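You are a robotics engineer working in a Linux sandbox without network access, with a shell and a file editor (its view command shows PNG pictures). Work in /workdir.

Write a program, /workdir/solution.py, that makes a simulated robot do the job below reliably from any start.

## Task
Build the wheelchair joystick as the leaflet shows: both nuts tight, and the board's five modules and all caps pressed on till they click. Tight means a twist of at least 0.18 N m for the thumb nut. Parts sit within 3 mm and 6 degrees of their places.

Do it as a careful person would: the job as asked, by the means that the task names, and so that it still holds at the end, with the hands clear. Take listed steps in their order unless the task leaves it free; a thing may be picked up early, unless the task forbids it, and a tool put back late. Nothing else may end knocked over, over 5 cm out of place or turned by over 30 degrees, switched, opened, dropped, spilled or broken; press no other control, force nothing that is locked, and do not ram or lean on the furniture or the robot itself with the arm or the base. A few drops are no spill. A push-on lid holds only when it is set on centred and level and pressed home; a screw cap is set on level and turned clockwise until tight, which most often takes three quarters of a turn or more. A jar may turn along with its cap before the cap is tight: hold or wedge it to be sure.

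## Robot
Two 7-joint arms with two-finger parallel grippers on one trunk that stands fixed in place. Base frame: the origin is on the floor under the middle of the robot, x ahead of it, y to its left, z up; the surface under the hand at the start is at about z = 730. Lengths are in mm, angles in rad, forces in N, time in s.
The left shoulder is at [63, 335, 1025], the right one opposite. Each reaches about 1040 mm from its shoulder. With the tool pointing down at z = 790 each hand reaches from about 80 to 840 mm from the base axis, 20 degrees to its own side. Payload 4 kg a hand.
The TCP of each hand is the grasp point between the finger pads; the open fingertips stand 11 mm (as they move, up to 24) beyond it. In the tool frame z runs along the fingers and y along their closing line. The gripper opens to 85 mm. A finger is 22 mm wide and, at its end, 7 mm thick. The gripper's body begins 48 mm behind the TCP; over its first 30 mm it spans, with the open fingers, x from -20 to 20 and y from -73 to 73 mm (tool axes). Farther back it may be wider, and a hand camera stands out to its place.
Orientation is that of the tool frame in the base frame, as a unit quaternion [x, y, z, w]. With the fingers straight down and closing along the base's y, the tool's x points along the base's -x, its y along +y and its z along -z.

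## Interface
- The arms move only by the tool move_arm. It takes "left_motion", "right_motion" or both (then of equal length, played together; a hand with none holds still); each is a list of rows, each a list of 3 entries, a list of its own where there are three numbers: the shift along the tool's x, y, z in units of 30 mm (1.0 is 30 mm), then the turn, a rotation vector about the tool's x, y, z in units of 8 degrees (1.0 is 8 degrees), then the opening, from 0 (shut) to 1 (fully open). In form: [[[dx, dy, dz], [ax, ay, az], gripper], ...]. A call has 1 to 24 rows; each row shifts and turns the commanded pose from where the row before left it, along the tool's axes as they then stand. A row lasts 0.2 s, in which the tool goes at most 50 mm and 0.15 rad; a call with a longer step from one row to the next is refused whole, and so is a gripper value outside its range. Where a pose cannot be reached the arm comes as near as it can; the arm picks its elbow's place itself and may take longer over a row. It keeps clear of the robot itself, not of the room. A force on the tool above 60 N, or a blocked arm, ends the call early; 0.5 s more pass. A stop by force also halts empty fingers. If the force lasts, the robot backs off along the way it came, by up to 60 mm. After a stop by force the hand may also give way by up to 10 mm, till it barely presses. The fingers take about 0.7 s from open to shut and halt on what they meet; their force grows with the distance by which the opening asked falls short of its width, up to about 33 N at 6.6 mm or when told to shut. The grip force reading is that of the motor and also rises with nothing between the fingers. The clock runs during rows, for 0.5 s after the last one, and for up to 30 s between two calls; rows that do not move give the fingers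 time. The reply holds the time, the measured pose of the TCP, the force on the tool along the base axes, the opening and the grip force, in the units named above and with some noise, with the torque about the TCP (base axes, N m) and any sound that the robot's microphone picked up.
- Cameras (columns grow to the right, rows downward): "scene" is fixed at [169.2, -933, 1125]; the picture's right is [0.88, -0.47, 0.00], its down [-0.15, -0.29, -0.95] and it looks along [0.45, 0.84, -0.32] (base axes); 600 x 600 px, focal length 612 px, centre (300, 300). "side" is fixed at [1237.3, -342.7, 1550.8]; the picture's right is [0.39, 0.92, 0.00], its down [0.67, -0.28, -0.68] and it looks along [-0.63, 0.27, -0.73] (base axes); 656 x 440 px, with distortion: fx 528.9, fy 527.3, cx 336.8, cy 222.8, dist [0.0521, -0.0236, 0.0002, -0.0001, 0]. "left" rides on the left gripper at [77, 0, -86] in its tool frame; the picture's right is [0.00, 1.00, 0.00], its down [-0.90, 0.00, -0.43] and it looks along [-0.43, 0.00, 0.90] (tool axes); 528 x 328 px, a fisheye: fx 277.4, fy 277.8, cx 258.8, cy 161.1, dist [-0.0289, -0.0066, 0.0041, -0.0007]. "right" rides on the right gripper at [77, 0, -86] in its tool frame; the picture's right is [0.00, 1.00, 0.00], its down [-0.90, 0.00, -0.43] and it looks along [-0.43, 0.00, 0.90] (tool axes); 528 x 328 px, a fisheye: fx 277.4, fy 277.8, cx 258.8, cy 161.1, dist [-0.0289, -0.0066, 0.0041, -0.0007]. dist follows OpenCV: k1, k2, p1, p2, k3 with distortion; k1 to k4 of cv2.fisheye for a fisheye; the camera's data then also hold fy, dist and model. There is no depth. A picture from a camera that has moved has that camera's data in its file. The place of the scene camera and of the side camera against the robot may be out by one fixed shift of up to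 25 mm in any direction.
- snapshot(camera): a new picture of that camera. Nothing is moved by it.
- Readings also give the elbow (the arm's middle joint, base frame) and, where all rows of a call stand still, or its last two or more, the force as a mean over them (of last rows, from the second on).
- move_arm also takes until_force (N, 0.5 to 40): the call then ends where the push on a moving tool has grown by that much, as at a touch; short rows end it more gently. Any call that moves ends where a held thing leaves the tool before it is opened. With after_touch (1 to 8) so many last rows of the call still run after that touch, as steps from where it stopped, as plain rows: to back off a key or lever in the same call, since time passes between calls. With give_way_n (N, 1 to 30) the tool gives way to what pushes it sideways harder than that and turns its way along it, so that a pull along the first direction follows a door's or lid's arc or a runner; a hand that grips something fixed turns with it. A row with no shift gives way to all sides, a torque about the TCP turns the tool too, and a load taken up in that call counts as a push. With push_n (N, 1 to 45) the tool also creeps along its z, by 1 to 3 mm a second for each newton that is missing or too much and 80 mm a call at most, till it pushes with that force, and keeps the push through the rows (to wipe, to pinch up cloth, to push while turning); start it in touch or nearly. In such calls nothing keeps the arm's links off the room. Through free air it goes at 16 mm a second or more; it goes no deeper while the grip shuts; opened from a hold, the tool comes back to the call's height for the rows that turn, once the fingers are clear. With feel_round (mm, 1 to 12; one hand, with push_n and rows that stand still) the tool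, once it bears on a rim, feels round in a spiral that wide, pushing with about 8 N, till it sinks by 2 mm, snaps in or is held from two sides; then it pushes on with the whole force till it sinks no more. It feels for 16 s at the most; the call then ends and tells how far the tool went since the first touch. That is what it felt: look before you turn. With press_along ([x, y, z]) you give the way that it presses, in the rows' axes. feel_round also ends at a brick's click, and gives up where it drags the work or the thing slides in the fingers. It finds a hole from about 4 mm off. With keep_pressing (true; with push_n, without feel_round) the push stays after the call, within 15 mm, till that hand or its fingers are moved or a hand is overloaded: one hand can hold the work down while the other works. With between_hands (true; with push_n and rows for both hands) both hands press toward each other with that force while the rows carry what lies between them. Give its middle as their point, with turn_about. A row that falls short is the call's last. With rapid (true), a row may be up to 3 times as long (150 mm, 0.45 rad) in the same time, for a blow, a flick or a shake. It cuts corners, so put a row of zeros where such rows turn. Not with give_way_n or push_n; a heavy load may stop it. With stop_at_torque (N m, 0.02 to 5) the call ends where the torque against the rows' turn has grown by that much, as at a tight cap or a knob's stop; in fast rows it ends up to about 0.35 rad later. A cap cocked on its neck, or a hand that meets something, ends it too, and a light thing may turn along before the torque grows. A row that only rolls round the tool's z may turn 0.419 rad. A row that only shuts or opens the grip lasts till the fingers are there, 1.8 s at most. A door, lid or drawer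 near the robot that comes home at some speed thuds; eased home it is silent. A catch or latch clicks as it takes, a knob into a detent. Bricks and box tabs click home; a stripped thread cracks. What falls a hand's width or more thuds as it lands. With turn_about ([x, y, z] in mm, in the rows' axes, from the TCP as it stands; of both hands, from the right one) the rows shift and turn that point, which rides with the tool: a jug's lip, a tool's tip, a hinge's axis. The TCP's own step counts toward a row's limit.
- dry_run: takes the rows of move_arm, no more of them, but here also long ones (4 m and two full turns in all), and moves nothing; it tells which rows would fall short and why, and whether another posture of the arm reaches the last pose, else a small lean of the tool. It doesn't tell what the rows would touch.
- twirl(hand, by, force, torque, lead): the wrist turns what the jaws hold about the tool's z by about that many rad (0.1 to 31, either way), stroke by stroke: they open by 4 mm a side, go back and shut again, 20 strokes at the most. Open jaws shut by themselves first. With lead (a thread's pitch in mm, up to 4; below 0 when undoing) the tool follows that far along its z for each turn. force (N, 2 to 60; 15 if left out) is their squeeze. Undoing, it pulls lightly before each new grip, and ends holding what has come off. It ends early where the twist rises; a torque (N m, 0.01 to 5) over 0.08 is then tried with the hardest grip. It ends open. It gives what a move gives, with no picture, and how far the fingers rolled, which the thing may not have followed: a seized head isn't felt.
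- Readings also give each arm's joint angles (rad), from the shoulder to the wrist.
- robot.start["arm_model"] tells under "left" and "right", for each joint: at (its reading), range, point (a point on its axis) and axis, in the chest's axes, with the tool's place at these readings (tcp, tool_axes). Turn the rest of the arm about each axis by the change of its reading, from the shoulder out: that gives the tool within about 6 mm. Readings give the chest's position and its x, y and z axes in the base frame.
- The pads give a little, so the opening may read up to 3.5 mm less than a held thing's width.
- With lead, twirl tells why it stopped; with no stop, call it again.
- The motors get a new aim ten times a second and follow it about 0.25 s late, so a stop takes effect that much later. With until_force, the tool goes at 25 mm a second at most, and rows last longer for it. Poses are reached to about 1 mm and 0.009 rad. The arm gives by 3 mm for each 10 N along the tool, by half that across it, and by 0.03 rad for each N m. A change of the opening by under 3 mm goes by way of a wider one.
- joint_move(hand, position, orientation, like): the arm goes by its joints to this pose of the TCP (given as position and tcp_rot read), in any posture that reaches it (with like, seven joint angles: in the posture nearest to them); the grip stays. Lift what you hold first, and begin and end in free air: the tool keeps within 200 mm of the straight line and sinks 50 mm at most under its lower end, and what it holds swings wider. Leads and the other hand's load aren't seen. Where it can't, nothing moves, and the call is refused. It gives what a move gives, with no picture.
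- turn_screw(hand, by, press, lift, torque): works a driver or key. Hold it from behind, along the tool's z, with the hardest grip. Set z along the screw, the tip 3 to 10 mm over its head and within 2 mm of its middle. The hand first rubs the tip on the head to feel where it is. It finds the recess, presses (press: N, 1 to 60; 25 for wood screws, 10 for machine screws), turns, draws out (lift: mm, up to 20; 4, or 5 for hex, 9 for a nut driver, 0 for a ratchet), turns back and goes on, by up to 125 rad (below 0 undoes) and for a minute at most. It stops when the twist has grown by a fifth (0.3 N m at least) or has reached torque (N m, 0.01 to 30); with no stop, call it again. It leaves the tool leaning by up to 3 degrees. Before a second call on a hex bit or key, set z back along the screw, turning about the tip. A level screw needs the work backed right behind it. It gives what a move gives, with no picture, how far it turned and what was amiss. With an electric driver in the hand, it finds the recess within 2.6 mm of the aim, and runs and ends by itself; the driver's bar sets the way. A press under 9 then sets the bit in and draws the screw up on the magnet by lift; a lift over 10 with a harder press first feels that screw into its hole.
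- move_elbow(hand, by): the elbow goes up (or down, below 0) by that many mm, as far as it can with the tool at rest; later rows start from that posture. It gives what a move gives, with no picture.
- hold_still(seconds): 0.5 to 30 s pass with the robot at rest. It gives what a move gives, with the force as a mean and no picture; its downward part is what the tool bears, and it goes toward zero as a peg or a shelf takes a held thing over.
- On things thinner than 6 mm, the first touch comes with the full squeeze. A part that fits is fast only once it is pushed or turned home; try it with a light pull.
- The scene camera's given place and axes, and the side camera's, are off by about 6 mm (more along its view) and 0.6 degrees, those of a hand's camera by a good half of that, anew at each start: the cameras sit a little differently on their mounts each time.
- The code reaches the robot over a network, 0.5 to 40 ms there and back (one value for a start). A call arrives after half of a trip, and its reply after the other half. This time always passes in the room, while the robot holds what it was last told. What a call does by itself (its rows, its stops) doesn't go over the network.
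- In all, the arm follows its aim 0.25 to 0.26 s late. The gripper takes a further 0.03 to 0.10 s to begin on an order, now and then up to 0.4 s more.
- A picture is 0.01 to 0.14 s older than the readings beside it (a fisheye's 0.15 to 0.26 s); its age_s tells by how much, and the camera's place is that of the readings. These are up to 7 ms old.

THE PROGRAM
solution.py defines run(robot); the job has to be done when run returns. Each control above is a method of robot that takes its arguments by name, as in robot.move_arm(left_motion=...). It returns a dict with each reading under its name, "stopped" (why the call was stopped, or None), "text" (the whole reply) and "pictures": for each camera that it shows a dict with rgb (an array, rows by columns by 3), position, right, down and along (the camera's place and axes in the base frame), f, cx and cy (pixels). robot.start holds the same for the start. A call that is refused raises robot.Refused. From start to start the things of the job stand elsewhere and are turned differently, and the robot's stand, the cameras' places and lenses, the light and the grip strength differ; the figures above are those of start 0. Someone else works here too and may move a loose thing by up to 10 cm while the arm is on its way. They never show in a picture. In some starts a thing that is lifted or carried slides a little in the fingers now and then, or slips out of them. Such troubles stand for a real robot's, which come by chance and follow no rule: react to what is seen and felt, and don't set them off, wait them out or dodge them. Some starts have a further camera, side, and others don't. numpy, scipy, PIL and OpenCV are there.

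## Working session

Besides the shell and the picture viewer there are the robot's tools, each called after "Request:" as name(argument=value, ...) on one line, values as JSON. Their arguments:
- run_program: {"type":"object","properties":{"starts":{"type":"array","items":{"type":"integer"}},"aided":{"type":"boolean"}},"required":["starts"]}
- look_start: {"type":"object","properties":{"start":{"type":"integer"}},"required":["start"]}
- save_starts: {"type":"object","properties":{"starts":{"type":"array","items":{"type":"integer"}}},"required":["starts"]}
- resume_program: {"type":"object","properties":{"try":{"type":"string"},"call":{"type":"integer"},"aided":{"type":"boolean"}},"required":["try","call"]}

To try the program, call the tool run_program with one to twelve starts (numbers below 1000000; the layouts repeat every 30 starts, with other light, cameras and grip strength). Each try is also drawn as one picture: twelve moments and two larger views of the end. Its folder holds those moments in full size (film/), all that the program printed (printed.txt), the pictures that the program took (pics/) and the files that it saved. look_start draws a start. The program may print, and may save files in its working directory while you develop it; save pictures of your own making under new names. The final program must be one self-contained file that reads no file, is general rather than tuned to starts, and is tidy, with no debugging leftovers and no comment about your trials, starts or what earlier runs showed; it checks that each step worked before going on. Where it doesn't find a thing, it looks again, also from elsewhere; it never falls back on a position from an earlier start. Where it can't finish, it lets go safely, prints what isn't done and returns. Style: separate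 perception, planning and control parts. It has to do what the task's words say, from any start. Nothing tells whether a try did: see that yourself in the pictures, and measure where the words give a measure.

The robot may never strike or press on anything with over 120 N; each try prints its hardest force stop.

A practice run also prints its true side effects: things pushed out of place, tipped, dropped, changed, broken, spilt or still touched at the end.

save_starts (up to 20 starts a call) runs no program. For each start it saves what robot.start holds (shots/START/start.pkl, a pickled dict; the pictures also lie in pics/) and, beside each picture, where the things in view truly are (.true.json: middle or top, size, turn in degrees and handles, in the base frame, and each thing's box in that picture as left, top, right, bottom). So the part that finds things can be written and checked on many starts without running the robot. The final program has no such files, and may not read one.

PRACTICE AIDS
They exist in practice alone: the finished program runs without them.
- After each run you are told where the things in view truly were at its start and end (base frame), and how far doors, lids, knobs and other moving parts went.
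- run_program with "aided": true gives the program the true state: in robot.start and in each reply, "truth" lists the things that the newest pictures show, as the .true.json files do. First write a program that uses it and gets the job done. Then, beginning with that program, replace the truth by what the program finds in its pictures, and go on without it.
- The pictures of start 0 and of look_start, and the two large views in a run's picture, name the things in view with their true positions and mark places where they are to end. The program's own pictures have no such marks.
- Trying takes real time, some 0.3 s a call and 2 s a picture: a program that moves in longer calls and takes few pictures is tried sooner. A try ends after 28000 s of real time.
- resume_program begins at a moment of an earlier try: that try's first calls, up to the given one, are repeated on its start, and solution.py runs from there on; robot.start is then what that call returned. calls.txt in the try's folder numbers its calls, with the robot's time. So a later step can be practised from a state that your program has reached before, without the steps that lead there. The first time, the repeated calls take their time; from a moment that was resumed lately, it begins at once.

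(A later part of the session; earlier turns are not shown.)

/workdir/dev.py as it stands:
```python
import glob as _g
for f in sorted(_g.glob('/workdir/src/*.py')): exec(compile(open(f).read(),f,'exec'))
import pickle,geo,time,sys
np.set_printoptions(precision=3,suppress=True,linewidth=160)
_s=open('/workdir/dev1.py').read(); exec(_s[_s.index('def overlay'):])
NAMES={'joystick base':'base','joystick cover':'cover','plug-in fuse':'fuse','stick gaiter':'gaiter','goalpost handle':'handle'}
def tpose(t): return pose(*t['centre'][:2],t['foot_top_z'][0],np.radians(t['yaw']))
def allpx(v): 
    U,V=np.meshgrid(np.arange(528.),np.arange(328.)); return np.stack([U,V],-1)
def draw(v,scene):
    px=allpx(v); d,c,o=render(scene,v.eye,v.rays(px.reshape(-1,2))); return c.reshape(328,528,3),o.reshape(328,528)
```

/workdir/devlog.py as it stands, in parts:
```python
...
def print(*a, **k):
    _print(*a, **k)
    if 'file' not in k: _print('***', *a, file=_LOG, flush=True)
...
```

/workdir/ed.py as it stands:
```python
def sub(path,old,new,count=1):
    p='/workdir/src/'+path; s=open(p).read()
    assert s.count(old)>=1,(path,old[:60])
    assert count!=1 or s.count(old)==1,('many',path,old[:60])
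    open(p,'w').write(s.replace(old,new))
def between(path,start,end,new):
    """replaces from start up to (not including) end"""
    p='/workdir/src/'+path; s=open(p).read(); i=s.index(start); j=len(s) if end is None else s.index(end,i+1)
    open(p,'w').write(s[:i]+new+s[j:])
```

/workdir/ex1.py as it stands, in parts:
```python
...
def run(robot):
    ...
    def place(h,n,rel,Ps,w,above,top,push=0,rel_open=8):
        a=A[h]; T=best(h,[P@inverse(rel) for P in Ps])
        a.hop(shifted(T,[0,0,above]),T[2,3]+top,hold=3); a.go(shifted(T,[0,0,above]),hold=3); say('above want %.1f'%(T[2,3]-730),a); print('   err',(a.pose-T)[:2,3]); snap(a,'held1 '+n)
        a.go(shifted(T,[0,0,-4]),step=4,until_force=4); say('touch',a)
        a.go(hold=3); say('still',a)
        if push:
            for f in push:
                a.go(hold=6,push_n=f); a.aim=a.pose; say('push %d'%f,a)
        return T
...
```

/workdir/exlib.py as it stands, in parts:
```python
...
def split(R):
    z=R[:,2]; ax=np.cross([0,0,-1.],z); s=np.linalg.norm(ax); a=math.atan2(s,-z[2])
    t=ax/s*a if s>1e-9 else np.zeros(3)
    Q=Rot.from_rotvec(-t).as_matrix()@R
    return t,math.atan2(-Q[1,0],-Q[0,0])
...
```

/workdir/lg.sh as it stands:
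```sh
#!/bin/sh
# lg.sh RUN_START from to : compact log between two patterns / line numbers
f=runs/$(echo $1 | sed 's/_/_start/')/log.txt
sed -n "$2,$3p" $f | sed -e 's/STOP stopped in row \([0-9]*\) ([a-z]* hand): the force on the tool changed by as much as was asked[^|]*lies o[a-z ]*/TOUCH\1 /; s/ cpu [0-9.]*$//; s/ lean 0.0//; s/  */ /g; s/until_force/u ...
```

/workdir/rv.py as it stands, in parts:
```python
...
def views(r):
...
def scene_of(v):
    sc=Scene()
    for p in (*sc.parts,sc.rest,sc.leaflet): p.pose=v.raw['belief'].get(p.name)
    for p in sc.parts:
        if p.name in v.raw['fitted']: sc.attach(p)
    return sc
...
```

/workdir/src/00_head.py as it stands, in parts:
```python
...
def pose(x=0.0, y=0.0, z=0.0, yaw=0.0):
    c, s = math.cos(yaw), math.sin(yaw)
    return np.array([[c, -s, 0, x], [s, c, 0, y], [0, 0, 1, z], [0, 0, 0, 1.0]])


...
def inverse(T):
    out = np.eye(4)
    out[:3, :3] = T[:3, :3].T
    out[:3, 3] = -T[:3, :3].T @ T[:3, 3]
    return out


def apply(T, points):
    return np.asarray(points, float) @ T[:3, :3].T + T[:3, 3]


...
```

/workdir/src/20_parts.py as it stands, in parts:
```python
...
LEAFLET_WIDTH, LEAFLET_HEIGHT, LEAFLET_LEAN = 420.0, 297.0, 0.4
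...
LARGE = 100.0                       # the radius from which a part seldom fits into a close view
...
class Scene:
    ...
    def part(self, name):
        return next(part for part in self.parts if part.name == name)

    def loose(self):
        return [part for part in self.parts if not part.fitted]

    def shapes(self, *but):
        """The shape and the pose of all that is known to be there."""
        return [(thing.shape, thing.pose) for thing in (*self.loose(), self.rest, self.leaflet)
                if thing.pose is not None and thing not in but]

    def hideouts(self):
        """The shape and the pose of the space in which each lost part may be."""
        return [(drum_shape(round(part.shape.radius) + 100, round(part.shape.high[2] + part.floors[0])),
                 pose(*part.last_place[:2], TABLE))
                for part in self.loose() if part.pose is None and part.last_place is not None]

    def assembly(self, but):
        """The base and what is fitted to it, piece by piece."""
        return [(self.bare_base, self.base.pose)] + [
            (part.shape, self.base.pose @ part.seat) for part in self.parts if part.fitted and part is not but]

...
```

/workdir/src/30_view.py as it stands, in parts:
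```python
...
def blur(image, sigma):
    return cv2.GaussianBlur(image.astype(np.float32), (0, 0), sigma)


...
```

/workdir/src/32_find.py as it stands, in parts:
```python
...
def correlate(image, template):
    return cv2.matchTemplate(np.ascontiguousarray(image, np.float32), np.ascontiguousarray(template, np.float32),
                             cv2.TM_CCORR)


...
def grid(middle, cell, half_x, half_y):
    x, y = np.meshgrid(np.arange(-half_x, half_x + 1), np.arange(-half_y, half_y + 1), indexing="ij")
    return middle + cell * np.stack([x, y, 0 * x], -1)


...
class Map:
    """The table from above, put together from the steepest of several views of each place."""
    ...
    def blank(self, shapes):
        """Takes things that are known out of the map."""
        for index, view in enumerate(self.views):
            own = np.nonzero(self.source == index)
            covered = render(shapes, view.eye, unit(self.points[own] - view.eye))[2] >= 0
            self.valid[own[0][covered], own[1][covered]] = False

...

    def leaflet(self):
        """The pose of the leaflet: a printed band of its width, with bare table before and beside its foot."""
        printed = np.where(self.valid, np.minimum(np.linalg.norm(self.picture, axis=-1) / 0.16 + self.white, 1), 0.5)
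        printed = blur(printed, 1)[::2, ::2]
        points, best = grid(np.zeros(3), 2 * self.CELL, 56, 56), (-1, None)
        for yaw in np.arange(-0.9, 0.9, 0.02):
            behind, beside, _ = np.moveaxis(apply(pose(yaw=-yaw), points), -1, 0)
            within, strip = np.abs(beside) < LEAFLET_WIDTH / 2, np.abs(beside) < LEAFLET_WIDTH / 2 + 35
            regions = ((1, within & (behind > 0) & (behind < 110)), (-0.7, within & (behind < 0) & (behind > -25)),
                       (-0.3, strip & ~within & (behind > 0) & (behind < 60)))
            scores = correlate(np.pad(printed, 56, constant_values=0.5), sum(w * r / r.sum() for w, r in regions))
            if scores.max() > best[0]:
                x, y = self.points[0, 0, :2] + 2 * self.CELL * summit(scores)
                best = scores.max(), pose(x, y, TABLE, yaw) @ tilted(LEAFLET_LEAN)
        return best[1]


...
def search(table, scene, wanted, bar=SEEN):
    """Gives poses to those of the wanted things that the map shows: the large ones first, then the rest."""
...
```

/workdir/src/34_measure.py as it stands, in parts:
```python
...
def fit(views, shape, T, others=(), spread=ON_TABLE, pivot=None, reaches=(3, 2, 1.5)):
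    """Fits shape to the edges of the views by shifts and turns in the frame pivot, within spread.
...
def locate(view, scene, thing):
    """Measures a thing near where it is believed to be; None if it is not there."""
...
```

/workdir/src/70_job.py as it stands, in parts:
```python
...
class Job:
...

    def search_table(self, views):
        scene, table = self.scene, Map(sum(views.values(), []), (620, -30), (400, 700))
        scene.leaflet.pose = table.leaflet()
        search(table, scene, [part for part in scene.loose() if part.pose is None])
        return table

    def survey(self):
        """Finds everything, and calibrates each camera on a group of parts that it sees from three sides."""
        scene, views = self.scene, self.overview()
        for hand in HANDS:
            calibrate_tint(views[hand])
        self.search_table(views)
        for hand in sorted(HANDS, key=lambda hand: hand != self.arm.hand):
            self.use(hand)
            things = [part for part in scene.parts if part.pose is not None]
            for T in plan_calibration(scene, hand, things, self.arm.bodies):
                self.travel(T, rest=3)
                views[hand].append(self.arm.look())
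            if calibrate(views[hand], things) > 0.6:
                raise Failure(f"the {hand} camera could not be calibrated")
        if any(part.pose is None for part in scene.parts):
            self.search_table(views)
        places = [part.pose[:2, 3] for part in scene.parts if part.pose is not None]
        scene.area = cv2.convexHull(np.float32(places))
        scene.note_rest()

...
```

```bash
cd /workdir && cat > e1.py <<'P'
from ed import *
between('32_find.py','''    def leaflet(self):''','''            scores = correlate(np.pad(printed''','''    def leaflet(self):
        """The pose of the leaflet: a printed band of its width, with no print before and beside its foot."""
        printed = np.where(self.valid, np.minimum(np.linalg.norm(self.picture, axis=-1) / 0.16 + self.white, 1), 0.5)
        printed[ndimage.binary_dilation(~self.valid & (self.source >= 0), iterations=3)] = 0.2
        printed = blur(printed, 1)[::2, ::2]
        points, best = grid(np.zeros(3), 2 * self.CELL, 56, 56), (-1, None)
        for yaw in np.arange(-0.9, 0.9, 0.02):
            behind, beside, _ = np.moveaxis(apply(pose(yaw=-yaw), points), -1, 0)
            within, strip = np.abs(beside) < LEAFLET_WIDTH / 2, np.abs(beside) < LEAFLET_WIDTH / 2 + 35
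            regions = ((1.5, within & (behind > 0) & (behind < 110)), (-0.7, within & (behind < 0) & (behind > -25)),
                       (-0.3, strip & ~within & (behind > 0) & (behind < 60)))
''')
between('70_job.py','''    def search_table(self, views):''','''    def survey(self):''','''    def search_table(self, views):
        """Looks for the missing parts; for the large ones before the leaflet, whose outline they may blur."""
        scene, table = self.scene, Map(sum(views.values(), []), (620, -30), (400, 700))
        scene.leaflet.pose = None
        search(table, scene, [part for part in scene.missing() if part.shape.radius > LARGE])
        table.blank(scene.shapes())
        scene.leaflet.pose = table.leaflet()
        search(table, scene, scene.missing())
        return table

''')
sub('70_job.py','''        if any(part.pose is None for part in scene.parts):
''','''        if scene.missing():
''')
sub('20_parts.py','''    def shapes(self, *but):
''','''    def missing(self):
        return [part for part in self.loose() if part.pose is None]

    def shapes(self, *but):
''')
sub('20_parts.py','''                for part in self.loose() if part.pose is None and part.last_place is not None]''','''                for part in self.missing() if part.last_place is not None]''')
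P
python3 e1.py; ./lg.sh 025_442 '/PIC 13 /' '/Fitted the stick/' 170 | grep -v "inspect\."
```

```text
#33 t115 PIC 13 right pick.look
 > still_there stick unit True score 0.83 off [-0.2 0.5]
#34 t116 r pick.set_opening r2 p[497.8 -127.2 790.7] e[-0.5 1.6 -0.0] y1.36 w9.9 F[0.1 0.0 0.2] Tz0.03 
#35 t117 r pick.move r3 p[498.3 -127.3 812.6] e[0.5 -0.1 -0.1] y1.36 w9.9 F[0.5 0.0 -1.0] Tz-0.01 
#36 t121 r seat.aim.travel.move r14 p[635.9 17.2 874.7] e[-0.2 -2.2 -2.1] y1.55 w9.9 F[-0.0 -0.1 -0.7] Tz-0.03 
#37 t121 PIC 14 right seat.aim.look
 > locate base [634.6 -75.0 730.0] yaw -90.8 moved [0.2 -0.7] 
 > measure_seat stick unit off [0.00 0.00 0.00] [635.4 -20.0 740.2] yaw -90.8
#38 t123 r seat.travel.move r7 p[636.2 -16.8 832.9] e[0.8 1.7 0.1] y1.55 w9.9 F[0.2 -0.3 -0.9] Tz0.02 
#39 t125 r seat.advance r4 uf=4 p[635.3 -18.2 817.4] e[-0.1 0.3 0.5] y1.55 w9.9 F[0.0 -0.9 0.1] Tz0.01 
#40 t126 r seat.settle.move r3 p[635.7 -18.7 816.7] e[0.3 -0.2 -0.2] y1.56 w9.9 F[0.0 0.3 -0.5] Tz0.03 
#41 t127 r seat.settle.move r3 p[635.7 -18.7 816.5] e[0.3 -0.2 -0.4] y1.55 w9.9 F[-0.1 -0.1 -0.9] Tz0.05 
#42 t129 r seat.lower.touch_down.advance r5 uf=2.5 p[634.5 -19.7 809.6] e[-0.9 -1.2 4.8] y1.55 w9.9 F[0.8 -0.3 1.0] Tz0.04 TOUCH5 's line, as far along as t 
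#43 t130 r seat.lower.push.advance r13 uf=5 p[634.5 -19.4 809.4] e[0.0 0.3 14.6] y1.55 w9.9 F[-0.2 0.3 0.1] Tz-0.01 TOUCH4 's line, as far along as t 
#44 t133 r seat.lower.wiggle_in.press r13 push_n=8 p[635.2 -17.4 808.3] e[0.7 2.3 13.5] y1.56 w9.9 F[-1.8 1.2 7.1] Tz-0.04 
#45 t134 r seat.lower.wiggle_in.press r1 p[635.0 -18.3 808.4] e[0.5 1.4 13.6] y1.56 w9.9 F[-0.1 1.4 3.5] Tz-0.01 
#46 t151 r seat.lower.feel_in.press r2 push_n=8 feel_round=5 p[630.1 -20.9 806.2] e[-4.4 -1.2 11.4] y1.59 w9.9 F[0.7 2.1 7.1] Tz0.07 
#47 t152 r seat.lower.feel_in.press r1 p[628.5 -20.3 806.0] e[-6.0 -0.6 11.2] y1.58 w9.9 F[6.0 -0.6 1.8] Tz0.07 
#48 t153 r seat.withdraw.move r4 p[624.2 -18.9 816.6] e[-4.0 1.3 -2.4] y1.58 w9.9 F[0.3 0.0 -0.1] Tz0.01 
#49 t155 r seat.aim.travel.move r9 p[636.1 17.8 877.4] e[0.2 -1.0 0.6] y1.56 w9.9 F[0.1 -0.1 -1.1] Tz-0.03 
#50 t155 PIC 15 right seat.aim.look
 > locate base [629.2 -76.1 730.0] yaw -88.7 moved [-5.4 -1.1] 
 > measure_seat stick unit off [0.00 0.00 0.00] [628.0 -21.1 740.2] yaw -88.7
#51 t158 r seat.travel.move r7 p[628.1 -18.5 832.4] e[0.2 1.1 -0.4] y1.59 w9.9 F[0.3 0.2 -1.1] Tz0.00 
#52 t159 r seat.advance r4 uf=4 p[628.0 -20.7 816.2] e[0.1 -1.1 -0.7] y1.59 w9.9 F[-0.8 -0.6 -0.6] Tz0.02 
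#53 t160 r seat.settle.move r3 p[628.0 -19.0 817.4] e[0.1 0.6 0.5] y1.60 w9.9 F[-0.3 0.2 -0.4] Tz-0.03 
#54 t162 r seat.settle.move r3 p[627.1 -19.4 816.6] e[-0.8 0.2 -0.3] y1.60 w9.9 F[-0.2 -0.4 -0.9] Tz0.00 
#55 t163 r seat.lower.touch_down.advance r5 uf=2.5 p[628.0 -19.2 805.3] e[0.1 0.4 0.5] y1.60 w9.9 F[-3.3 -1.1 0.3] Tz-0.01 
#56 t164 r seat.lower.touch_down.advance r8 uf=2 p[627.8 -19.3 805.2] e[-0.1 0.3 9.4] y1.60 w9.9 F[-1.1 -0.3 0.2] Tz0.04 TOUCH3 's line, as far along as t 
#57 t166 r seat.lower.push.advance r9 uf=5 p[627.8 -19.1 805.2] e[0.0 0.2 10.4] y1.60 w9.9 F[0.1 0.6 0.2] Tz0.03 TOUCH4 's line, as far along as t 
#58 t169 r seat.lower.wiggle_in.press r13 push_n=8 p[627.6 -16.6 804.5] e[-0.2 2.7 9.7] y1.60 w9.9 F[-1.5 1.6 6.5] Tz0.01 
#59 t170 r seat.lower.wiggle_in.press r1 p[627.6 -17.8 804.8] e[-0.2 1.5 10.0] y1.60 w9.9 F[0.0 1.8 2.5] Tz0.02 
#60 t186 r seat.lower.feel_in.press r2 push_n=8 feel_round=5 p[625.6 -14.8 803.6] e[-2.2 4.5 8.8] y1.60 w9.9 F[0.0 1.5 7.2] Tz0.04 
#61 t187 r seat.lower.feel_in.press r1 p[624.0 -12.6 803.9] e[-3.8 6.7 9.1] y1.60 w9.9 F[5.3 -1.3 0.9] Tz0.07 
#62 t189 r seat.withdraw.move r4 p[619.5 -10.4 817.8] e[-4.3 2.2 -2.5] y1.60 w9.9 F[-0.1 -0.3 -0.2] Tz0.00 
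*** Setback: the stick unit did not go onto its seat.
#63 t190 r recover.withdraw.move r4 p[618.8 -9.4 832.4] e[-0.7 1.0 -0.4] y1.60 w9.9 F[-0.6 0.1 -0.3] Tz0.01 
#64 t195 r recover.set_down.travel.move r10 p[550.2 61.1 822.7] e[-0.1 -0.3 2.1] y1.37 w9.9 F[-0.3 0.1 -0.4] Tz0.00 
#65 t198 r recover.set_down.advance r14 uf=3 p[551.6 61.1 793.7] e[1.3 -0.3 11.1] y1.36 w9.9 F[0.5 0.5 0.7] Tz0.00 TOUCH12 's line, as far along as 
#66 t199 r recover.set_down.let_go.set_opening r2 p[551.6 61.1 793.7] e[1.3 -0.3 11.1] y1.36 w23.8 F[-0.0 0.1 0.0] Tz-0.02 
#67 t200 r recover.set_down.withdraw.move r6 p[551.2 61.0 853.3] e[-0.4 0.1 -0.4] y1.36 w23.8 F[0.0 -0.2 0.2] Tz-0.03 
 > plan_transfer stick unit right cost 0.0 open 24.0 
#75 t216 r size_up.travel.move r1 p[627.7 -19.2 900.0] e[0.0 0.0 0.0] y-0.53 w84.9 F[-0.1 -0.1 0.2] Tz-0.01 
#76 t222 r size_up.travel.move r24 p[549.3 58.3 865.7] e[-0.7 -1.7 -0.7] y2.93 w23.8 F[-0.3 0.2 -0.1] Tz-0.01 
#77 t223 r size_up.travel.move r1 p[549.3 58.3 865.7] e[-0.7 -1.7 -0.7] y2.93 w23.8 F[0.0 -0.2 -0.2] Tz-0.01 
#78 t223 PIC 19 right size_up.look
 > locate stick unit [549.7 51.2 730.0] yaw 77.5 moved [-0.3 -8.8] 
 > review []
 > plan_transfer stick unit right cost 0.0 open 24.0 
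#79 t225 r pick.travel.move r5 p[548.2 51.1 831.2] e[-1.5 -0.1 1.5] y2.93 w23.8 F[0.1 0.0 -0.7] Tz-0.01 
#80 t227 r pick.advance r8 uf=4 p[551.0 51.3 793.2] e[1.3 0.1 -0.5] y2.92 w23.8 F[-0.8 0.9 0.0] Tz0.03 
#81 t228 r pick.move r4 p[550.3 51.0 791.5] e[0.6 -0.2 0.8] y2.92 w23.8 F[-0.2 -0.2 0.0] Tz-0.01 
#82 t228 PIC 20 right pick.look
 > still_there stick unit True score 0.84 off [-0.3 0.2]
#83 t230 r pick.set_opening r2 p[550.3 51.0 791.7] e[0.6 -0.2 1.0] y2.93 w10.2 F[-0.1 -0.2 -0.0] Tz-0.02 
#84 t231 r pick.move r2 p[550.0 51.5 812.6] e[-0.3 0.5 -1.1] y2.93 w10.2 F[-0.6 0.0 -0.3] Tz0.00 
#85 t234 r seat.aim.travel.move r9 p[586.8 -22.3 836.1] e[-1.1 -0.2 -1.5] y-3.09 w10.2 F[0.1 0.1 -1.0] Tz-0.01 
#86 t234 PIC 21 right seat.aim.look
 > locate base [627.2 -75.2 730.0] yaw -86.6 moved [0.4 -0.3] 
 > measure_seat stick unit off [0.00 0.00 0.00] [623.9 -20.3 740.2] yaw -86.6
#87 t236 r seat.travel.move r6 p[625.0 -20.4 833.1] e[0.4 -0.1 -0.6] y-3.08 w10.2 F[-0.0 0.1 -0.8] Tz0.03 
#88 t237 r seat.advance r4 uf=4 p[624.1 -20.4 819.4] e[-0.5 -0.1 1.6] y-3.08 w10.2 F[-0.2 -0.5 -0.8] Tz0.01 
#89 t238 r seat.settle.move r3 p[625.4 -19.8 818.4] e[0.8 0.5 0.6] y-3.08 w10.2 F[0.3 -0.2 -1.1] Tz-0.02 
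#90 t240 r seat.settle.move r3 p[624.4 -20.4 818.3] e[-0.2 -0.1 0.5] y-3.09 w10.2 F[-0.1 -0.2 -0.6] Tz-0.01 
#91 t241 r seat.lower.touch_down.advance r6 uf=2.5 p[624.0 -20.0 804.4] e[-0.6 0.3 -1.3] y-3.08 w10.2 F[-1.0 -0.3 -0.6] Tz0.04 
#92 t243 r seat.lower.touch_down.advance r7 uf=2 p[624.5 -19.4 801.6] e[-0.1 0.9 4.9] y-3.08 w10.2 F[-0.2 -0.6 0.2] Tz0.03 TOUCH5 's line, as far along as t 
#93 t244 r fit.let_go.set_opening r2 p[624.4 -19.4 801.6] e[-0.2 0.9 4.9] y-3.08 w23.9 F[0.1 0.1 -0.2] Tz-0.01 
#94 t246 r fit.withdraw.move r6 p[626.5 -19.3 861.7] e[2.2 -0.0 0.1] y-3.08 w23.9 F[0.1 -0.2 0.3] Tz-0.01 
#95 t246 PIC 22 right fit.look
 > locate base [627.1 -75.1 730.0] yaw -86.6 moved [-0.1 0.1] 
 > on_its_seat stick unit True
*** Fitted the stick unit.
```

```bash
cd /workdir && ./lg.sh 025_420 '/still_there stick/' '/Setback: the stick/' 170 | head -36
```

```text
 > still_there stick unit True score 0.84 off [-0.1 -0.2]
#48 t133 r pick.set_opening r2 p[444.5 -73.1 791.0] e[-0.3 1.0 0.3] y-1.47 w10.1 F[-0.1 -0.1 0.0] Tz0.02 
#49 t134 r pick.move r2 p[444.3 -73.5 814.1] e[-0.2 -0.4 1.1] y-1.47 w10.1 F[-0.6 0.5 -0.8] Tz-0.03 
#50 t138 r seat.aim.travel.move r15 p[510.0 -179.4 876.5] e[1.7 0.3 -0.6] y-2.69 w10.1 F[0.2 0.1 -0.9] Tz-0.04 
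#51 t138 PIC 16 right seat.aim.look
 > locate base [589.9 -140.5 730.0] yaw 26.1 moved [-0.1 -0.5] 
 > measure_seat stick unit off [0.00 0.00 0.00] [540.6 -164.7 740.2] yaw 26.1
#52 t140 r seat.travel.move r7 p[540.9 -162.9 831.8] e[-0.5 1.4 -1.3] y-2.69 w10.1 F[-0.0 -0.2 -1.0] Tz-0.01 
#53 t141 r seat.advance r3 uf=4 p[541.6 -165.3 817.3] e[0.2 -1.0 0.1] y-2.69 w10.1 F[-0.3 0.3 -0.5] Tz-0.02 
#54 t142 r seat.settle.move r3 p[541.6 -164.1 817.4] e[0.2 0.2 0.2] y-2.69 w10.1 F[0.3 -0.2 -0.7] Tz-0.01 
#55 t144 r seat.lower.touch_down.advance r5 uf=2.5 p[540.4 -164.6 810.0] e[-1.0 -0.3 4.9] y-2.69 w10.1 F[0.3 -0.1 0.0] Tz0.03 TOUCH5 's line, as far along as t 
#56 t145 r seat.lower.push.advance r13 uf=5 p[540.4 -164.5 810.0] e[0.0 0.1 14.9] y-2.69 w10.1 F[0.2 -0.5 0.4] Tz0.01 TOUCH4 's line, as far along as t 
#57 t148 r seat.lower.wiggle_in.press r13 push_n=8 p[541.3 -164.3 809.7] e[0.9 0.3 14.6] y-2.69 w10.1 F[-1.0 0.0 7.3] Tz-0.03 
#58 t149 r seat.lower.wiggle_in.press r1 p[540.2 -164.4 810.0] e[-0.2 0.2 14.9] y-2.68 w10.1 F[-0.3 -1.2 3.2] Tz0.04 
#59 t166 r seat.lower.feel_in.press r2 push_n=8 feel_round=5 p[539.5 -162.0 806.8] e[-0.9 2.6 11.7] y-2.67 w10.1 F[1.0 -0.3 7.2] Tz0.02 
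#60 t167 r seat.lower.feel_in.press r1 p[538.9 -161.9 807.3] e[-1.5 2.7 12.2] y-2.67 w10.1 F[1.5 -3.1 -1.4] Tz0.04 
#61 t168 r seat.withdraw.move r4 p[538.3 -160.0 820.2] e[-0.5 1.8 -0.1] y-2.67 w10.1 F[-0.2 0.2 -0.4] Tz0.01 
#62 t171 r seat.aim.travel.move r9 p[509.1 -180.3 877.0] e[0.7 0.2 -0.1] y-2.68 w10.1 F[-0.1 0.1 -0.5] Tz0.02 
#63 t171 PIC 17 right seat.aim.look
 > locate base [589.4 -140.0 730.0] yaw 24.8 moved [-0.6 0.4] 
 > measure_seat stick unit off [0.00 0.00 0.00] [539.5 -163.1 740.2] yaw 24.8
#64 t173 r seat.travel.move r7 p[540.4 -162.9 833.2] e[0.1 -0.2 0.1] y-2.71 w10.1 F[0.3 0.1 -0.8] Tz-0.01 
#65 t175 r seat.advance r4 uf=4 p[539.6 -163.8 816.3] e[-0.7 -1.1 -0.9] y-2.71 w10.1 F[-0.1 0.4 -1.2] Tz0.01 
#66 t176 r seat.settle.move r3 p[540.6 -163.1 817.6] e[0.3 -0.4 0.4] y-2.71 w10.1 F[0.1 -0.1 -0.7] Tz-0.02 
#67 t177 r seat.settle.move r3 p[540.1 -162.6 817.7] e[-0.2 0.1 0.5] y-2.70 w10.1 F[0.0 -0.1 -0.5] Tz0.04 
#68 t179 r seat.lower.touch_down.advance r6 uf=2.5 p[540.8 -162.6 806.4] e[0.5 0.1 1.3] y-2.70 w10.1 F[0.0 -0.4 0.4] Tz-0.02 TOUCH6 's line, as far along as t 
#69 t180 r seat.lower.push.advance r10 uf=5 p[541.0 -162.4 806.3] e[0.2 0.2 11.2] y-2.71 w10.1 F[0.0 -0.2 0.5] Tz0.04 TOUCH5 's line, as far along as t 
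#70 t183 r seat.lower.wiggle_in.press r13 push_n=8 p[542.0 -161.7 806.1] e[1.2 0.9 11.0] y-2.71 w10.1 F[2.6 -1.7 6.7] Tz0.02 
#71 t184 r seat.lower.wiggle_in.press r1 p[541.5 -161.8 806.3] e[0.7 0.8 11.2] y-2.71 w10.1 F[1.4 -1.4 0.1] Tz0.01 
#72 t201 r seat.lower.feel_in.press r2 push_n=8 feel_round=5 p[536.1 -158.1 805.9] e[-4.7 4.5 10.8] y-2.71 w10.1 F[2.1 -0.4 7.4] Tz0.02 
#73 t202 r seat.lower.feel_in.press r1 p[535.8 -158.1 806.1] e[-5.0 4.5 11.0] y-2.71 w10.1 F[2.3 -2.0 0.5] Tz0.03 
#74 t203 r seat.withdraw.move r4 p[534.6 -156.5 819.0] e[-1.2 1.5 -0.1] y-2.70 w10.1 F[-0.1 0.0 -0.2] Tz-0.03 
*** Setback: the stick unit did not go onto its seat.
 > still_there stick unit True score 0.85 off [-0.1 0.4]
#96 t249 r pick.set_opening r2 p[496.9 -100.5 791.7] e[0.6 -0.6 1.0] y-1.47 w9.9 F[0.1 0.2 0.1] Tz0.01 
#97 t250 r pick.move r2 p[496.0 -101.7 813.1] e[-0.9 -1.2 -0.6] y-1.48 w9.9 F[0.5 -0.4 -0.8] Tz0.03 
```

```bash
cd /workdir && for r in 025_442 025_438; do echo == $r; grep -n -B14 -A22 "is not on its seat" runs/$(echo $r | sed 's/_/_start/')/log.txt | sed -e 's/STOP stopped in row \([0-9]*\) ([a-z]* hand): the force on the tool changed by as much as was asked.*/TOUCH\1 /; s/ cpu [0-9.]*$//; s/ lean 0.0//; s/  */ /g; s/until_force/uf/; s/fit.seat.//; s/^[0-9]*[-:]//' | grep -v travel | cut -c1-150; done
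```

```text
== 025_442
 > measure_seat circuit board off [0.00 0.00 0.00] [629.1 -104.9 748.2] yaw -87.0
#144 t342 r seat.advance r4 uf=4 p[629.6 -97.6 823.9] e[0.9 -0.2 -0.5] y-1.52 w29.6 F[-0.8 0.0 -0.5] Tz0.00 
#145 t343 r seat.settle.move r3 p[628.1 -96.7 824.9] e[-0.6 0.7 0.5] y-1.52 w29.2 F[-0.2 0.2 0.0] Tz-0.02 
#146 t344 r seat.settle.move r3 p[628.1 -97.2 824.1] e[-0.6 0.2 -0.3] y-1.52 w29.2 F[0.0 -0.1 -0.1] Tz0.00 
#147 t349 r seat.lower.touch_down.advance r19 uf=2.5 p[628.5 -99.8 781.7] e[-0.2 -2.4 2.7] y-1.52 w29.2 F[0.0 -0.5 1.0] Tz0.05 TOUCH19 
#148 t350 r seat.lower.push.advance r11 uf=5 p[628.7 -99.4 781.9] e[0.2 0.4 12.9] y-1.52 w29.2 F[-0.9 -2.1 0.7] Tz0.07 TOUCH4 
#149 t353 r seat.lower.wiggle_in.press r13 push_n=8 p[628.2 -99.7 775.0] e[-0.3 0.1 6.0] y-1.52 w29.2 F[-4.9 -4.3 3.2] Tz-0.03 
#150 t354 r seat.lower.wiggle_in.press r1 p[628.2 -99.6 776.3] e[-0.3 0.2 7.3] y-1.52 w29.2 F[-2.5 -3.7 -0.7] Tz0.03 
#151 t355 r fit.let_go.set_opening r2 p[628.2 -99.7 776.3] e[-0.3 0.1 7.3] y-1.52 w43.4 F[-0.1 -0.2 -0.0] Tz0.03 
#152 t357 r fit.withdraw.move r6 p[629.2 -98.2 838.1] e[1.0 1.0 1.8] y-1.52 w43.4 F[-0.1 0.2 0.6] Tz-0.03 
#153 t357 PIC 32 right fit.look
 > locate base [626.8 -75.4 730.0] yaw -86.8 moved [-0.6 -2.5] 
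 > on_its_seat circuit board False
*** Setback: the circuit board is not on its seat.
#154 t359 r recover.set_opening r1 p[629.2 -98.2 838.1] e[1.0 1.0 1.8] y-1.52 w43.4 F[-0.2 0.1 -0.3] Tz0.00 
#155 t360 r recover.withdraw.move r5 p[628.8 -97.1 868.7] e[-0.4 1.2 0.6] y-1.52 w43.4 F[0.2 -0.1 0.1] Tz-0.01 
#158 t363 PIC 33 right seek.look_round.looks.look
 > search 
 circuit board None 
#160 t372 PIC 34 right seek.look_round.looks.look
 > search 
 circuit board None 
#162 t377 PIC 35 right seek.look_on_assembly.assembly_views.looks.look
#164 t382 PIC 36 right seek.look_on_assembly.assembly_views.looks.look
#166 t387 PIC 37 right seek.look_on_assembly.assembly_views.looks.look
 > on_its_seat circuit board True
*** Fitted the circuit board.
#168 t393 PIC 38 right inspect.assembly_views.looks.look
== 025_438
#145 t320 PIC 35 right seat.aim.look
 > locate base [669.1 -180.4 730.0] yaw 87.6 moved [1.2 -0.1] 
 > measure_seat circuit board off [0.00 0.00 0.00] [670.4 -148.5 748.2] yaw 87.6
#147 t325 r seat.advance r3 uf=4 p[670.2 -155.0 825.4] e[0.0 -0.3 0.4] y1.53 w29.1 F[-0.3 0.1 -0.1] Tz0.01 
#148 t330 r seat.lower.touch_down.advance r19 uf=2.5 p[669.6 -154.3 781.1] e[-0.6 0.4 1.5] y1.53 w29.1 F[-0.1 0.4 -0.9] Tz0.04 TOUCH19 
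#149 t332 r seat.lower.push.advance r10 uf=5 p[670.0 -154.1 775.5] e[0.4 0.2 5.9] y1.53 w29.1 F[-1.9 1.8 0.1] Tz-0.09 TOUCH9 
#150 t333 r fit.let_go.set_opening r2 p[671.2 -155.8 775.5] e[1.6 -1.5 5.9] y1.53 w43.4 F[-0.4 0.5 0.2] Tz-0.03 
#151 t335 r fit.withdraw.move r6 p[670.7 -157.1 836.3] e[-0.7 -1.3 0.8] y1.53 w43.4 F[-0.4 0.1 0.4] Tz-0.01 
#152 t335 PIC 36 right fit.look
 > locate base [668.5 -181.0 730.0] yaw 87.5 moved [-0.6 -0.6] 
 > on_its_seat circuit board False
*** Setback: the circuit board is not on its seat.
#153 t336 r recover.set_opening r1 p[670.7 -157.1 836.1] e[-0.7 -1.3 0.6] y1.53 w51.5 F[0.2 -0.3 -0.0] Tz-0.02 
#154 t338 r recover.withdraw.move r5 p[671.1 -155.6 865.9] e[0.2 1.3 -0.2] y1.53 w51.5 F[-0.1 -0.3 0.3] Tz0.03 
#157 t341 PIC 37 right seek.look_round.looks.look
 > search 
 circuit board None 
#159 t349 PIC 38 right seek.look_round.looks.look
 > search 
 circuit board None 
#161 t354 PIC 39 right seek.look_on_assembly.assembly_views.looks.look
#163 t358 PIC 40 right seek.look_on_assembly.assembly_views.looks.look
#166 t366 PIC 41 right seek.look_on_assembly.assembly_views.looks.look
 > on_its_seat circuit board True
*** Fitted the circuit board.
#168 t372 PIC 42 right inspect.assembly_views.looks.look
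-
#346 t706 r seat.advance r3 uf=4 p[669.4 -176.1 877.8] e[-0.4 -0.6 -0.3] y-1.61 w60.0 F[0.2 0.5 -1.7] Tz0.02 
#347 t707 r seat.settle.move r3 p[670.3 -175.3 878.4] e[0.5 0.2 0.3] y-1.61 w60.0 F[0.0 -0.2 -1.0] Tz0.01 
#348 t708 r seat.settle.move r3 p[669.5 -174.4 878.3] e[-0.3 1.1 0.2] y-1.61 w60.0 F[0.3 -0.4 -0.9] Tz-0.03 
#349 t713 r seat.lower.touch_down.advance r24 uf=2.5 p[668.3 -175.7 817.6] y-1.62 w60.0 F[-0.5 0.4 -1.9] Tz-0.01 
#350 t716 r seat.lower.touch_down.advance r15 uf=2.5 p[669.7 -174.7 793.7] e[-0.1 0.8 12.6] y-1.62 w60.0 F[0.3 -0.4 1.7] Tz-0.01 TOUCH12 
#351 t718 r seat.lower.push.advance r19 uf=5 p[669.2 -175.3 793.8] y-1.62 w60.0 F[-0.6 0.0 1.0] Tz0.08 TOUCH4 
#352 t721 r seat.lower.wiggle_in.press r13 push_n=8 p[670.5 -174.8 793.7] y-1.61 w60.0 F[-0.6 -0.9 7.2] Tz0.18 
#353 t721 r seat.lower.wiggle_in.press r1 p[669.9 -175.0 793.9] y-1.61 w60.0 F[-0.5 0.9 1.9] Tz-0.05 
#354 t727 r seat.lower.feel_in.press r2 push_n=8 feel_round=5 p[668.5 -178.2 776.9] e[-1.2 -3.5 5.8] y-1.61 w60.0 F[-0.5 0.5 4.7] Tz0.02 STOP stopped 
#355 t728 r fit.let_go.set_opening r2 p[668.4 -178.2 776.8] e[-1.3 -3.5 5.7] y-1.61 w74.3 F[-0.1 0.1 0.3] Tz-0.01 
#356 t730 r fit.withdraw.move r6 p[668.7 -176.7 837.8] e[0.4 0.1 1.0] y-1.61 w74.3 F[-0.3 -0.1 0.2] Tz0.01 
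#357 t730 PIC 76 right fit.look
 > locate base [668.3 -183.1 730.0] yaw 87.4 moved [-1.2 -2.5] 
 > on_its_seat cover False
*** Setback: the cover is not on its seat.
#358 t732 r recover.set_opening r1 p[668.7 -176.7 837.7] e[0.4 0.1 0.9] y-1.61 w82.4 F[-0.2 -0.3 -0.1] Tz0.01 
#359 t733 r recover.withdraw.move r5 p[669.5 -175.1 866.8] e[0.9 0.9 -0.9] y-1.61 w82.4 F[-0.1 -0.1 0.0] Tz0.00 
#362 t736 PIC 77 right seek.look_round.looks.look
 > search 
 cover None 
#364 t758 PIC 78 right seek.look_round.looks.look
 > search 
 cover None 
#366 t780 PIC 79 right seek.look_on_assembly.assembly_views.looks.look
#368 t785 PIC 80 right seek.look_on_assembly.assembly_views.looks.look
#370 t789 PIC 81 right seek.look_on_assembly.assembly_views.looks.look
 > on_its_seat cover True
*** Fitted the cover.
#372 t795 PIC 82 right inspect.assembly_views.looks.look
```

```bash
cd /workdir && export OMP_NUM_THREADS=1 OPENBLAS_NUM_THREADS=1 && cat > t67.py <<'P'
exec(open('rv.py').read().split("if __name__")[0])
for r in sys.argv[1:]:
    out=[]
    for v in views(r):
        if v.name!='fit.look': continue
        sc=scene_of(v); part=[p for p in sc.parts if p.fitted][-1]
        if not part.lies_loose: continue
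        T=locate(v,sc,sc.base)
        if T is None: out.append(part.name[:6]+' nobase'); continue
        sc.base.pose=T; seat=T@part.seat
        F,share=fit([v],part.shape,seat,sc.assembly(part),(2,2,1,0,0,0.05*bool(part.period)),reaches=(4,2,1.5))
        out.append('%s[%d] %.2f/%.1f'%(part.name[-5:],v.i,share,np.linalg.norm((F-seat)[:3,3])))
    print(r,*out,flush=True)
P
(python3 t67.py 025_420 025_422 025_423 025_426 025_427 025_435 > tmp/o1.txt &); python3 t67.py 025_437 025_438 025_441 025_442 025_447 025_449; sleep 4; cat tmp/o1.txt
```

```text
025_437  unit[17] 0.71/0.8  cone[23] 0.40/1.2 board[29] 0.85/1.4 cover[57] 0.72/1.3 aiter[85] 0.65/0.5  ring[95] 0.78/0.4 andle[99] 0.69/1.3
025_438  unit[19] 0.71/0.9  cone[23] 0.50/1.2 board[36] 0.83/3.3 cover[76] 0.86/3.0 aiter[113] 0.69/1.4  ring[117] 0.74/1.5 andle[123] 0.69/1.3
025_441  unit[15] 0.86/0.8  cone[19] 0.62/1.0 board[23] 0.90/0.1 cover[51] 0.82/0.1 aiter[89] 0.75/1.2  ring[93] 0.96/1.7 andle[99] 0.74/2.1
025_442  unit[22] 0.85/1.6  cone[26] 0.54/1.4 board[32] 0.83/3.5
025_447  unit[15] 0.84/0.6  cone[21] 0.70/0.9 board[26] 0.90/0.3 cover[52] 0.81/0.9 aiter[88] 0.78/0.6  ring[94] 0.84/1.0 andle[98] 0.69/0.2
025_449  unit[15] 0.84/0.4  cone[19] 0.60/1.5 board[23] 0.87/0.4 cover[47] 0.80/0.3 aiter[77] 0.67/0.6  ring[81] 0.87/0.4 andle[85] 0.73/1.1
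025_420  unit[24] 0.83/0.2  cone[28] 0.62/0.8 board[34] 0.87/0.5 cover[66] 0.82/1.0 aiter[96] 0.72/0.4  ring[100] 0.75/1.0 andle[104] 0.57/1.4
025_422  unit[15] 0.88/0.3  cone[21] 0.64/1.1 board[27] 0.81/0.2 cover[59] 0.85/0.7 aiter[98] 0.70/0.4  ring[108] 0.89/1.4 andle[119] 0.73/1.4
025_423  unit[15] 0.81/0.7  cone[19] 0.56/1.5 board[25] 0.82/2.2 cover[60] 0.79/2.6 aiter[92] 0.76/1.1  ring[98] 0.82/0.9 andle[104] 0.74/1.4
025_426  unit[15] 0.88/0.8  cone[19] 0.71/0.8 board[23] 0.87/0.6 cover[53] 0.81/0.2 aiter[81] 0.79/0.3  ring[85] 0.89/0.9 andle[89] 0.69/0.4
025_427  unit[21] 0.83/0.3  cone[25] 0.71/0.8 board[41] 0.85/2.0 cover[77] 0.88/1.5 aiter[111] 0.74/0.9  ring[115] 0.89/0.7 andle[119] 0.68/1.0
025_435  unit[15] 0.87/0.8  cone[19] 0.70/1.6 board[23] 0.90/0.1 cover[49] 0.83/0.1 aiter[77] 0.70/1.4  ring[81] 0.84/1.8 andle[85] 0.66/0.5
```

```bash
cd /workdir && export OMP_NUM_THREADS=1 OPENBLAS_NUM_THREADS=1 && grep -H "> calibrate" runs/025_*/log.txt | sed 's/.log.txt: *> calibrate//; s/runs.//' | cut -c1-90; cat > t68.py <<'P'
exec(open('rv.py').read().split("if __name__")[0])
for r,name,sets in (('025_442','circuit board',[[32],[35,36,37],[38,39,40]]),('025_438','circuit board',[[36],[39,40,41],[42,43,44]]),('025_438','cover',[[76],[79,80,81],[82,83,84]])):
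    V=views(r)
    for s in sets:
        sc=scene_of(V[s[-1]+1]); part=sc.part(name); seat=sc.base.pose@part.seat
        F,share=fit([V[i] for i in s],part.shape,seat,sc.assembly(part),(2,2,1,0,0,0.05*bool(part.period)),reaches=(4,2,1.5))
        print(r,name,s,V[s[0]].hand,round(share,2),(inverse(seat)@F)[:3,3], 'eye',apply(inverse(seat),V[s[0]].eye))
P
python3 t68.py
```

```text
025_start420 residual 0.39 mount [-4.2 -4.2 6.9] [0.31 -0.17 -0.26] cpu 3.2
025_start420 residual 0.42 mount [1.0 1.5 6.6] [-0.22 0.01 -0.00] cpu 4.3
025_start422 residual 0.29 mount [2.8 -1.3 6.1] [-0.19 0.09 -0.01] cpu 3.7
025_start422 residual 0.34 mount [1.5 -4.4 6.3] [0.06 -0.28 0.48] cpu 3.5
025_start423 residual 0.30 mount [4.7 0.4 -1.1] [-0.11 0.07 0.42] cpu 3.0
025_start423 residual 0.34 mount [-0.6 3.4 -2.5] [0.26 0.10 0.36] cpu 3.9
025_start426 residual 0.30 mount [-0.5 -3.3 -7.9] [-0.07 0.17 -0.29] cpu 3.7
025_start426 residual 0.29 mount [-2.0 -2.6 5.8] [-0.20 0.25 0.35] cpu 3.2
025_start427 residual 0.28 mount [-3.2 0.5 3.2] [-0.48 -0.12 -0.29] cpu 2.2
025_start427 residual 0.26 mount [-2.2 2.8 8.1] [-0.21 0.09 -0.26] cpu 3.4
025_start435 residual 0.31 mount [0.5 2.4 -2.0] [0.20 0.01 0.16] cpu 4.5
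025_start435 residual 0.33 mount [-1.1 -0.7 3.3] [-0.29 0.14 0.18] cpu 4.4
025_start437 residual 0.41 mount [0.6 -1.5 5.9] [0.29 0.12 0.01] cpu 3.3
025_start437 residual 0.27 mount [3.8 -0.5 0.3] [-0.02 -0.03 -0.17] cpu 3.5
025_start438 residual 0.28 mount [-0.4 1.5 -4.7] [-0.09 0.15 -0.20] cpu 2.9
025_start438 residual 0.29 mount [0.3 -2.7 -0.4] [0.17 0.09 0.34] cpu 2.9
025_start441 residual 0.33 mount [3.7 -2.5 3.8] [0.14 -0.19 0.47] cpu 3.6
025_start441 residual 0.30 mount [1.3 2.2 4.3] [-0.01 0.19 0.08] cpu 4.4
025_start442 residual 0.28 mount [1.4 -1.7 -6.1] [-0.13 -0.11 -0.20] cpu 2.6
025_start442 residual 0.35 mount [4.1 -0.3 3.0] [0.05 -0.09 0.02] cpu 3.8
025_start447 residual 0.26 mount [0.4 -0.2 -2.7] [0.10 0.52 -0.13] cpu 3.3
025_start447 residual 0.29 mount [-1.7 -4.1 3.5] [-0.20 0.02 0.30] cpu 3.7
025_start449 residual 0.31 mount [-0.2 0.9 -0.9] [0.12 0.01 -0.29] cpu 3.9
025_start449 residual 0.30 mount [1.9 -1.5 1.7] [-0.32 0.27 -0.13] cpu 3.4
025_442 circuit board [32] right 0.83 [-1.929  0.108  2.969] eye [-89.907   2.452 180.996]
025_442 circuit board [35, 36, 37] right 0.74 [ 1.199  0.6   -0.194] eye [ 83.935  -5.874 241.157]
025_442 circuit board [38, 39, 40] right 0.8 [0.498 0.012 0.296] eye [-161.419  -35.113  242.721]
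025_438 circuit board [36] right 0.83 [-1.511 -0.239  2.939] eye [-85.27   -1.957 179.392]
025_438 circuit board [39, 40, 41] right 0.83 [-0.292 -0.831  0.76 ] eye [ 69.574 -37.189 242.724]
025_438 circuit board [42, 43, 44] right 0.84 [-0.23  -0.057  0.957] eye [-151.525  -42.46   243.209]
025_438 cover [76] right 0.86 [1.599 0.097 2.571] eye [ 86.12    1.09  186.595]
025_438 cover [79, 80, 81] right 0.74 [-0.155  0.369  1.665] eye [-65.637 -40.957 250.672]
025_438 cover [82, 83, 84] right 0.79 [-0.553  0.206  1.804] eye [  9.547  42.742 250.005]
```

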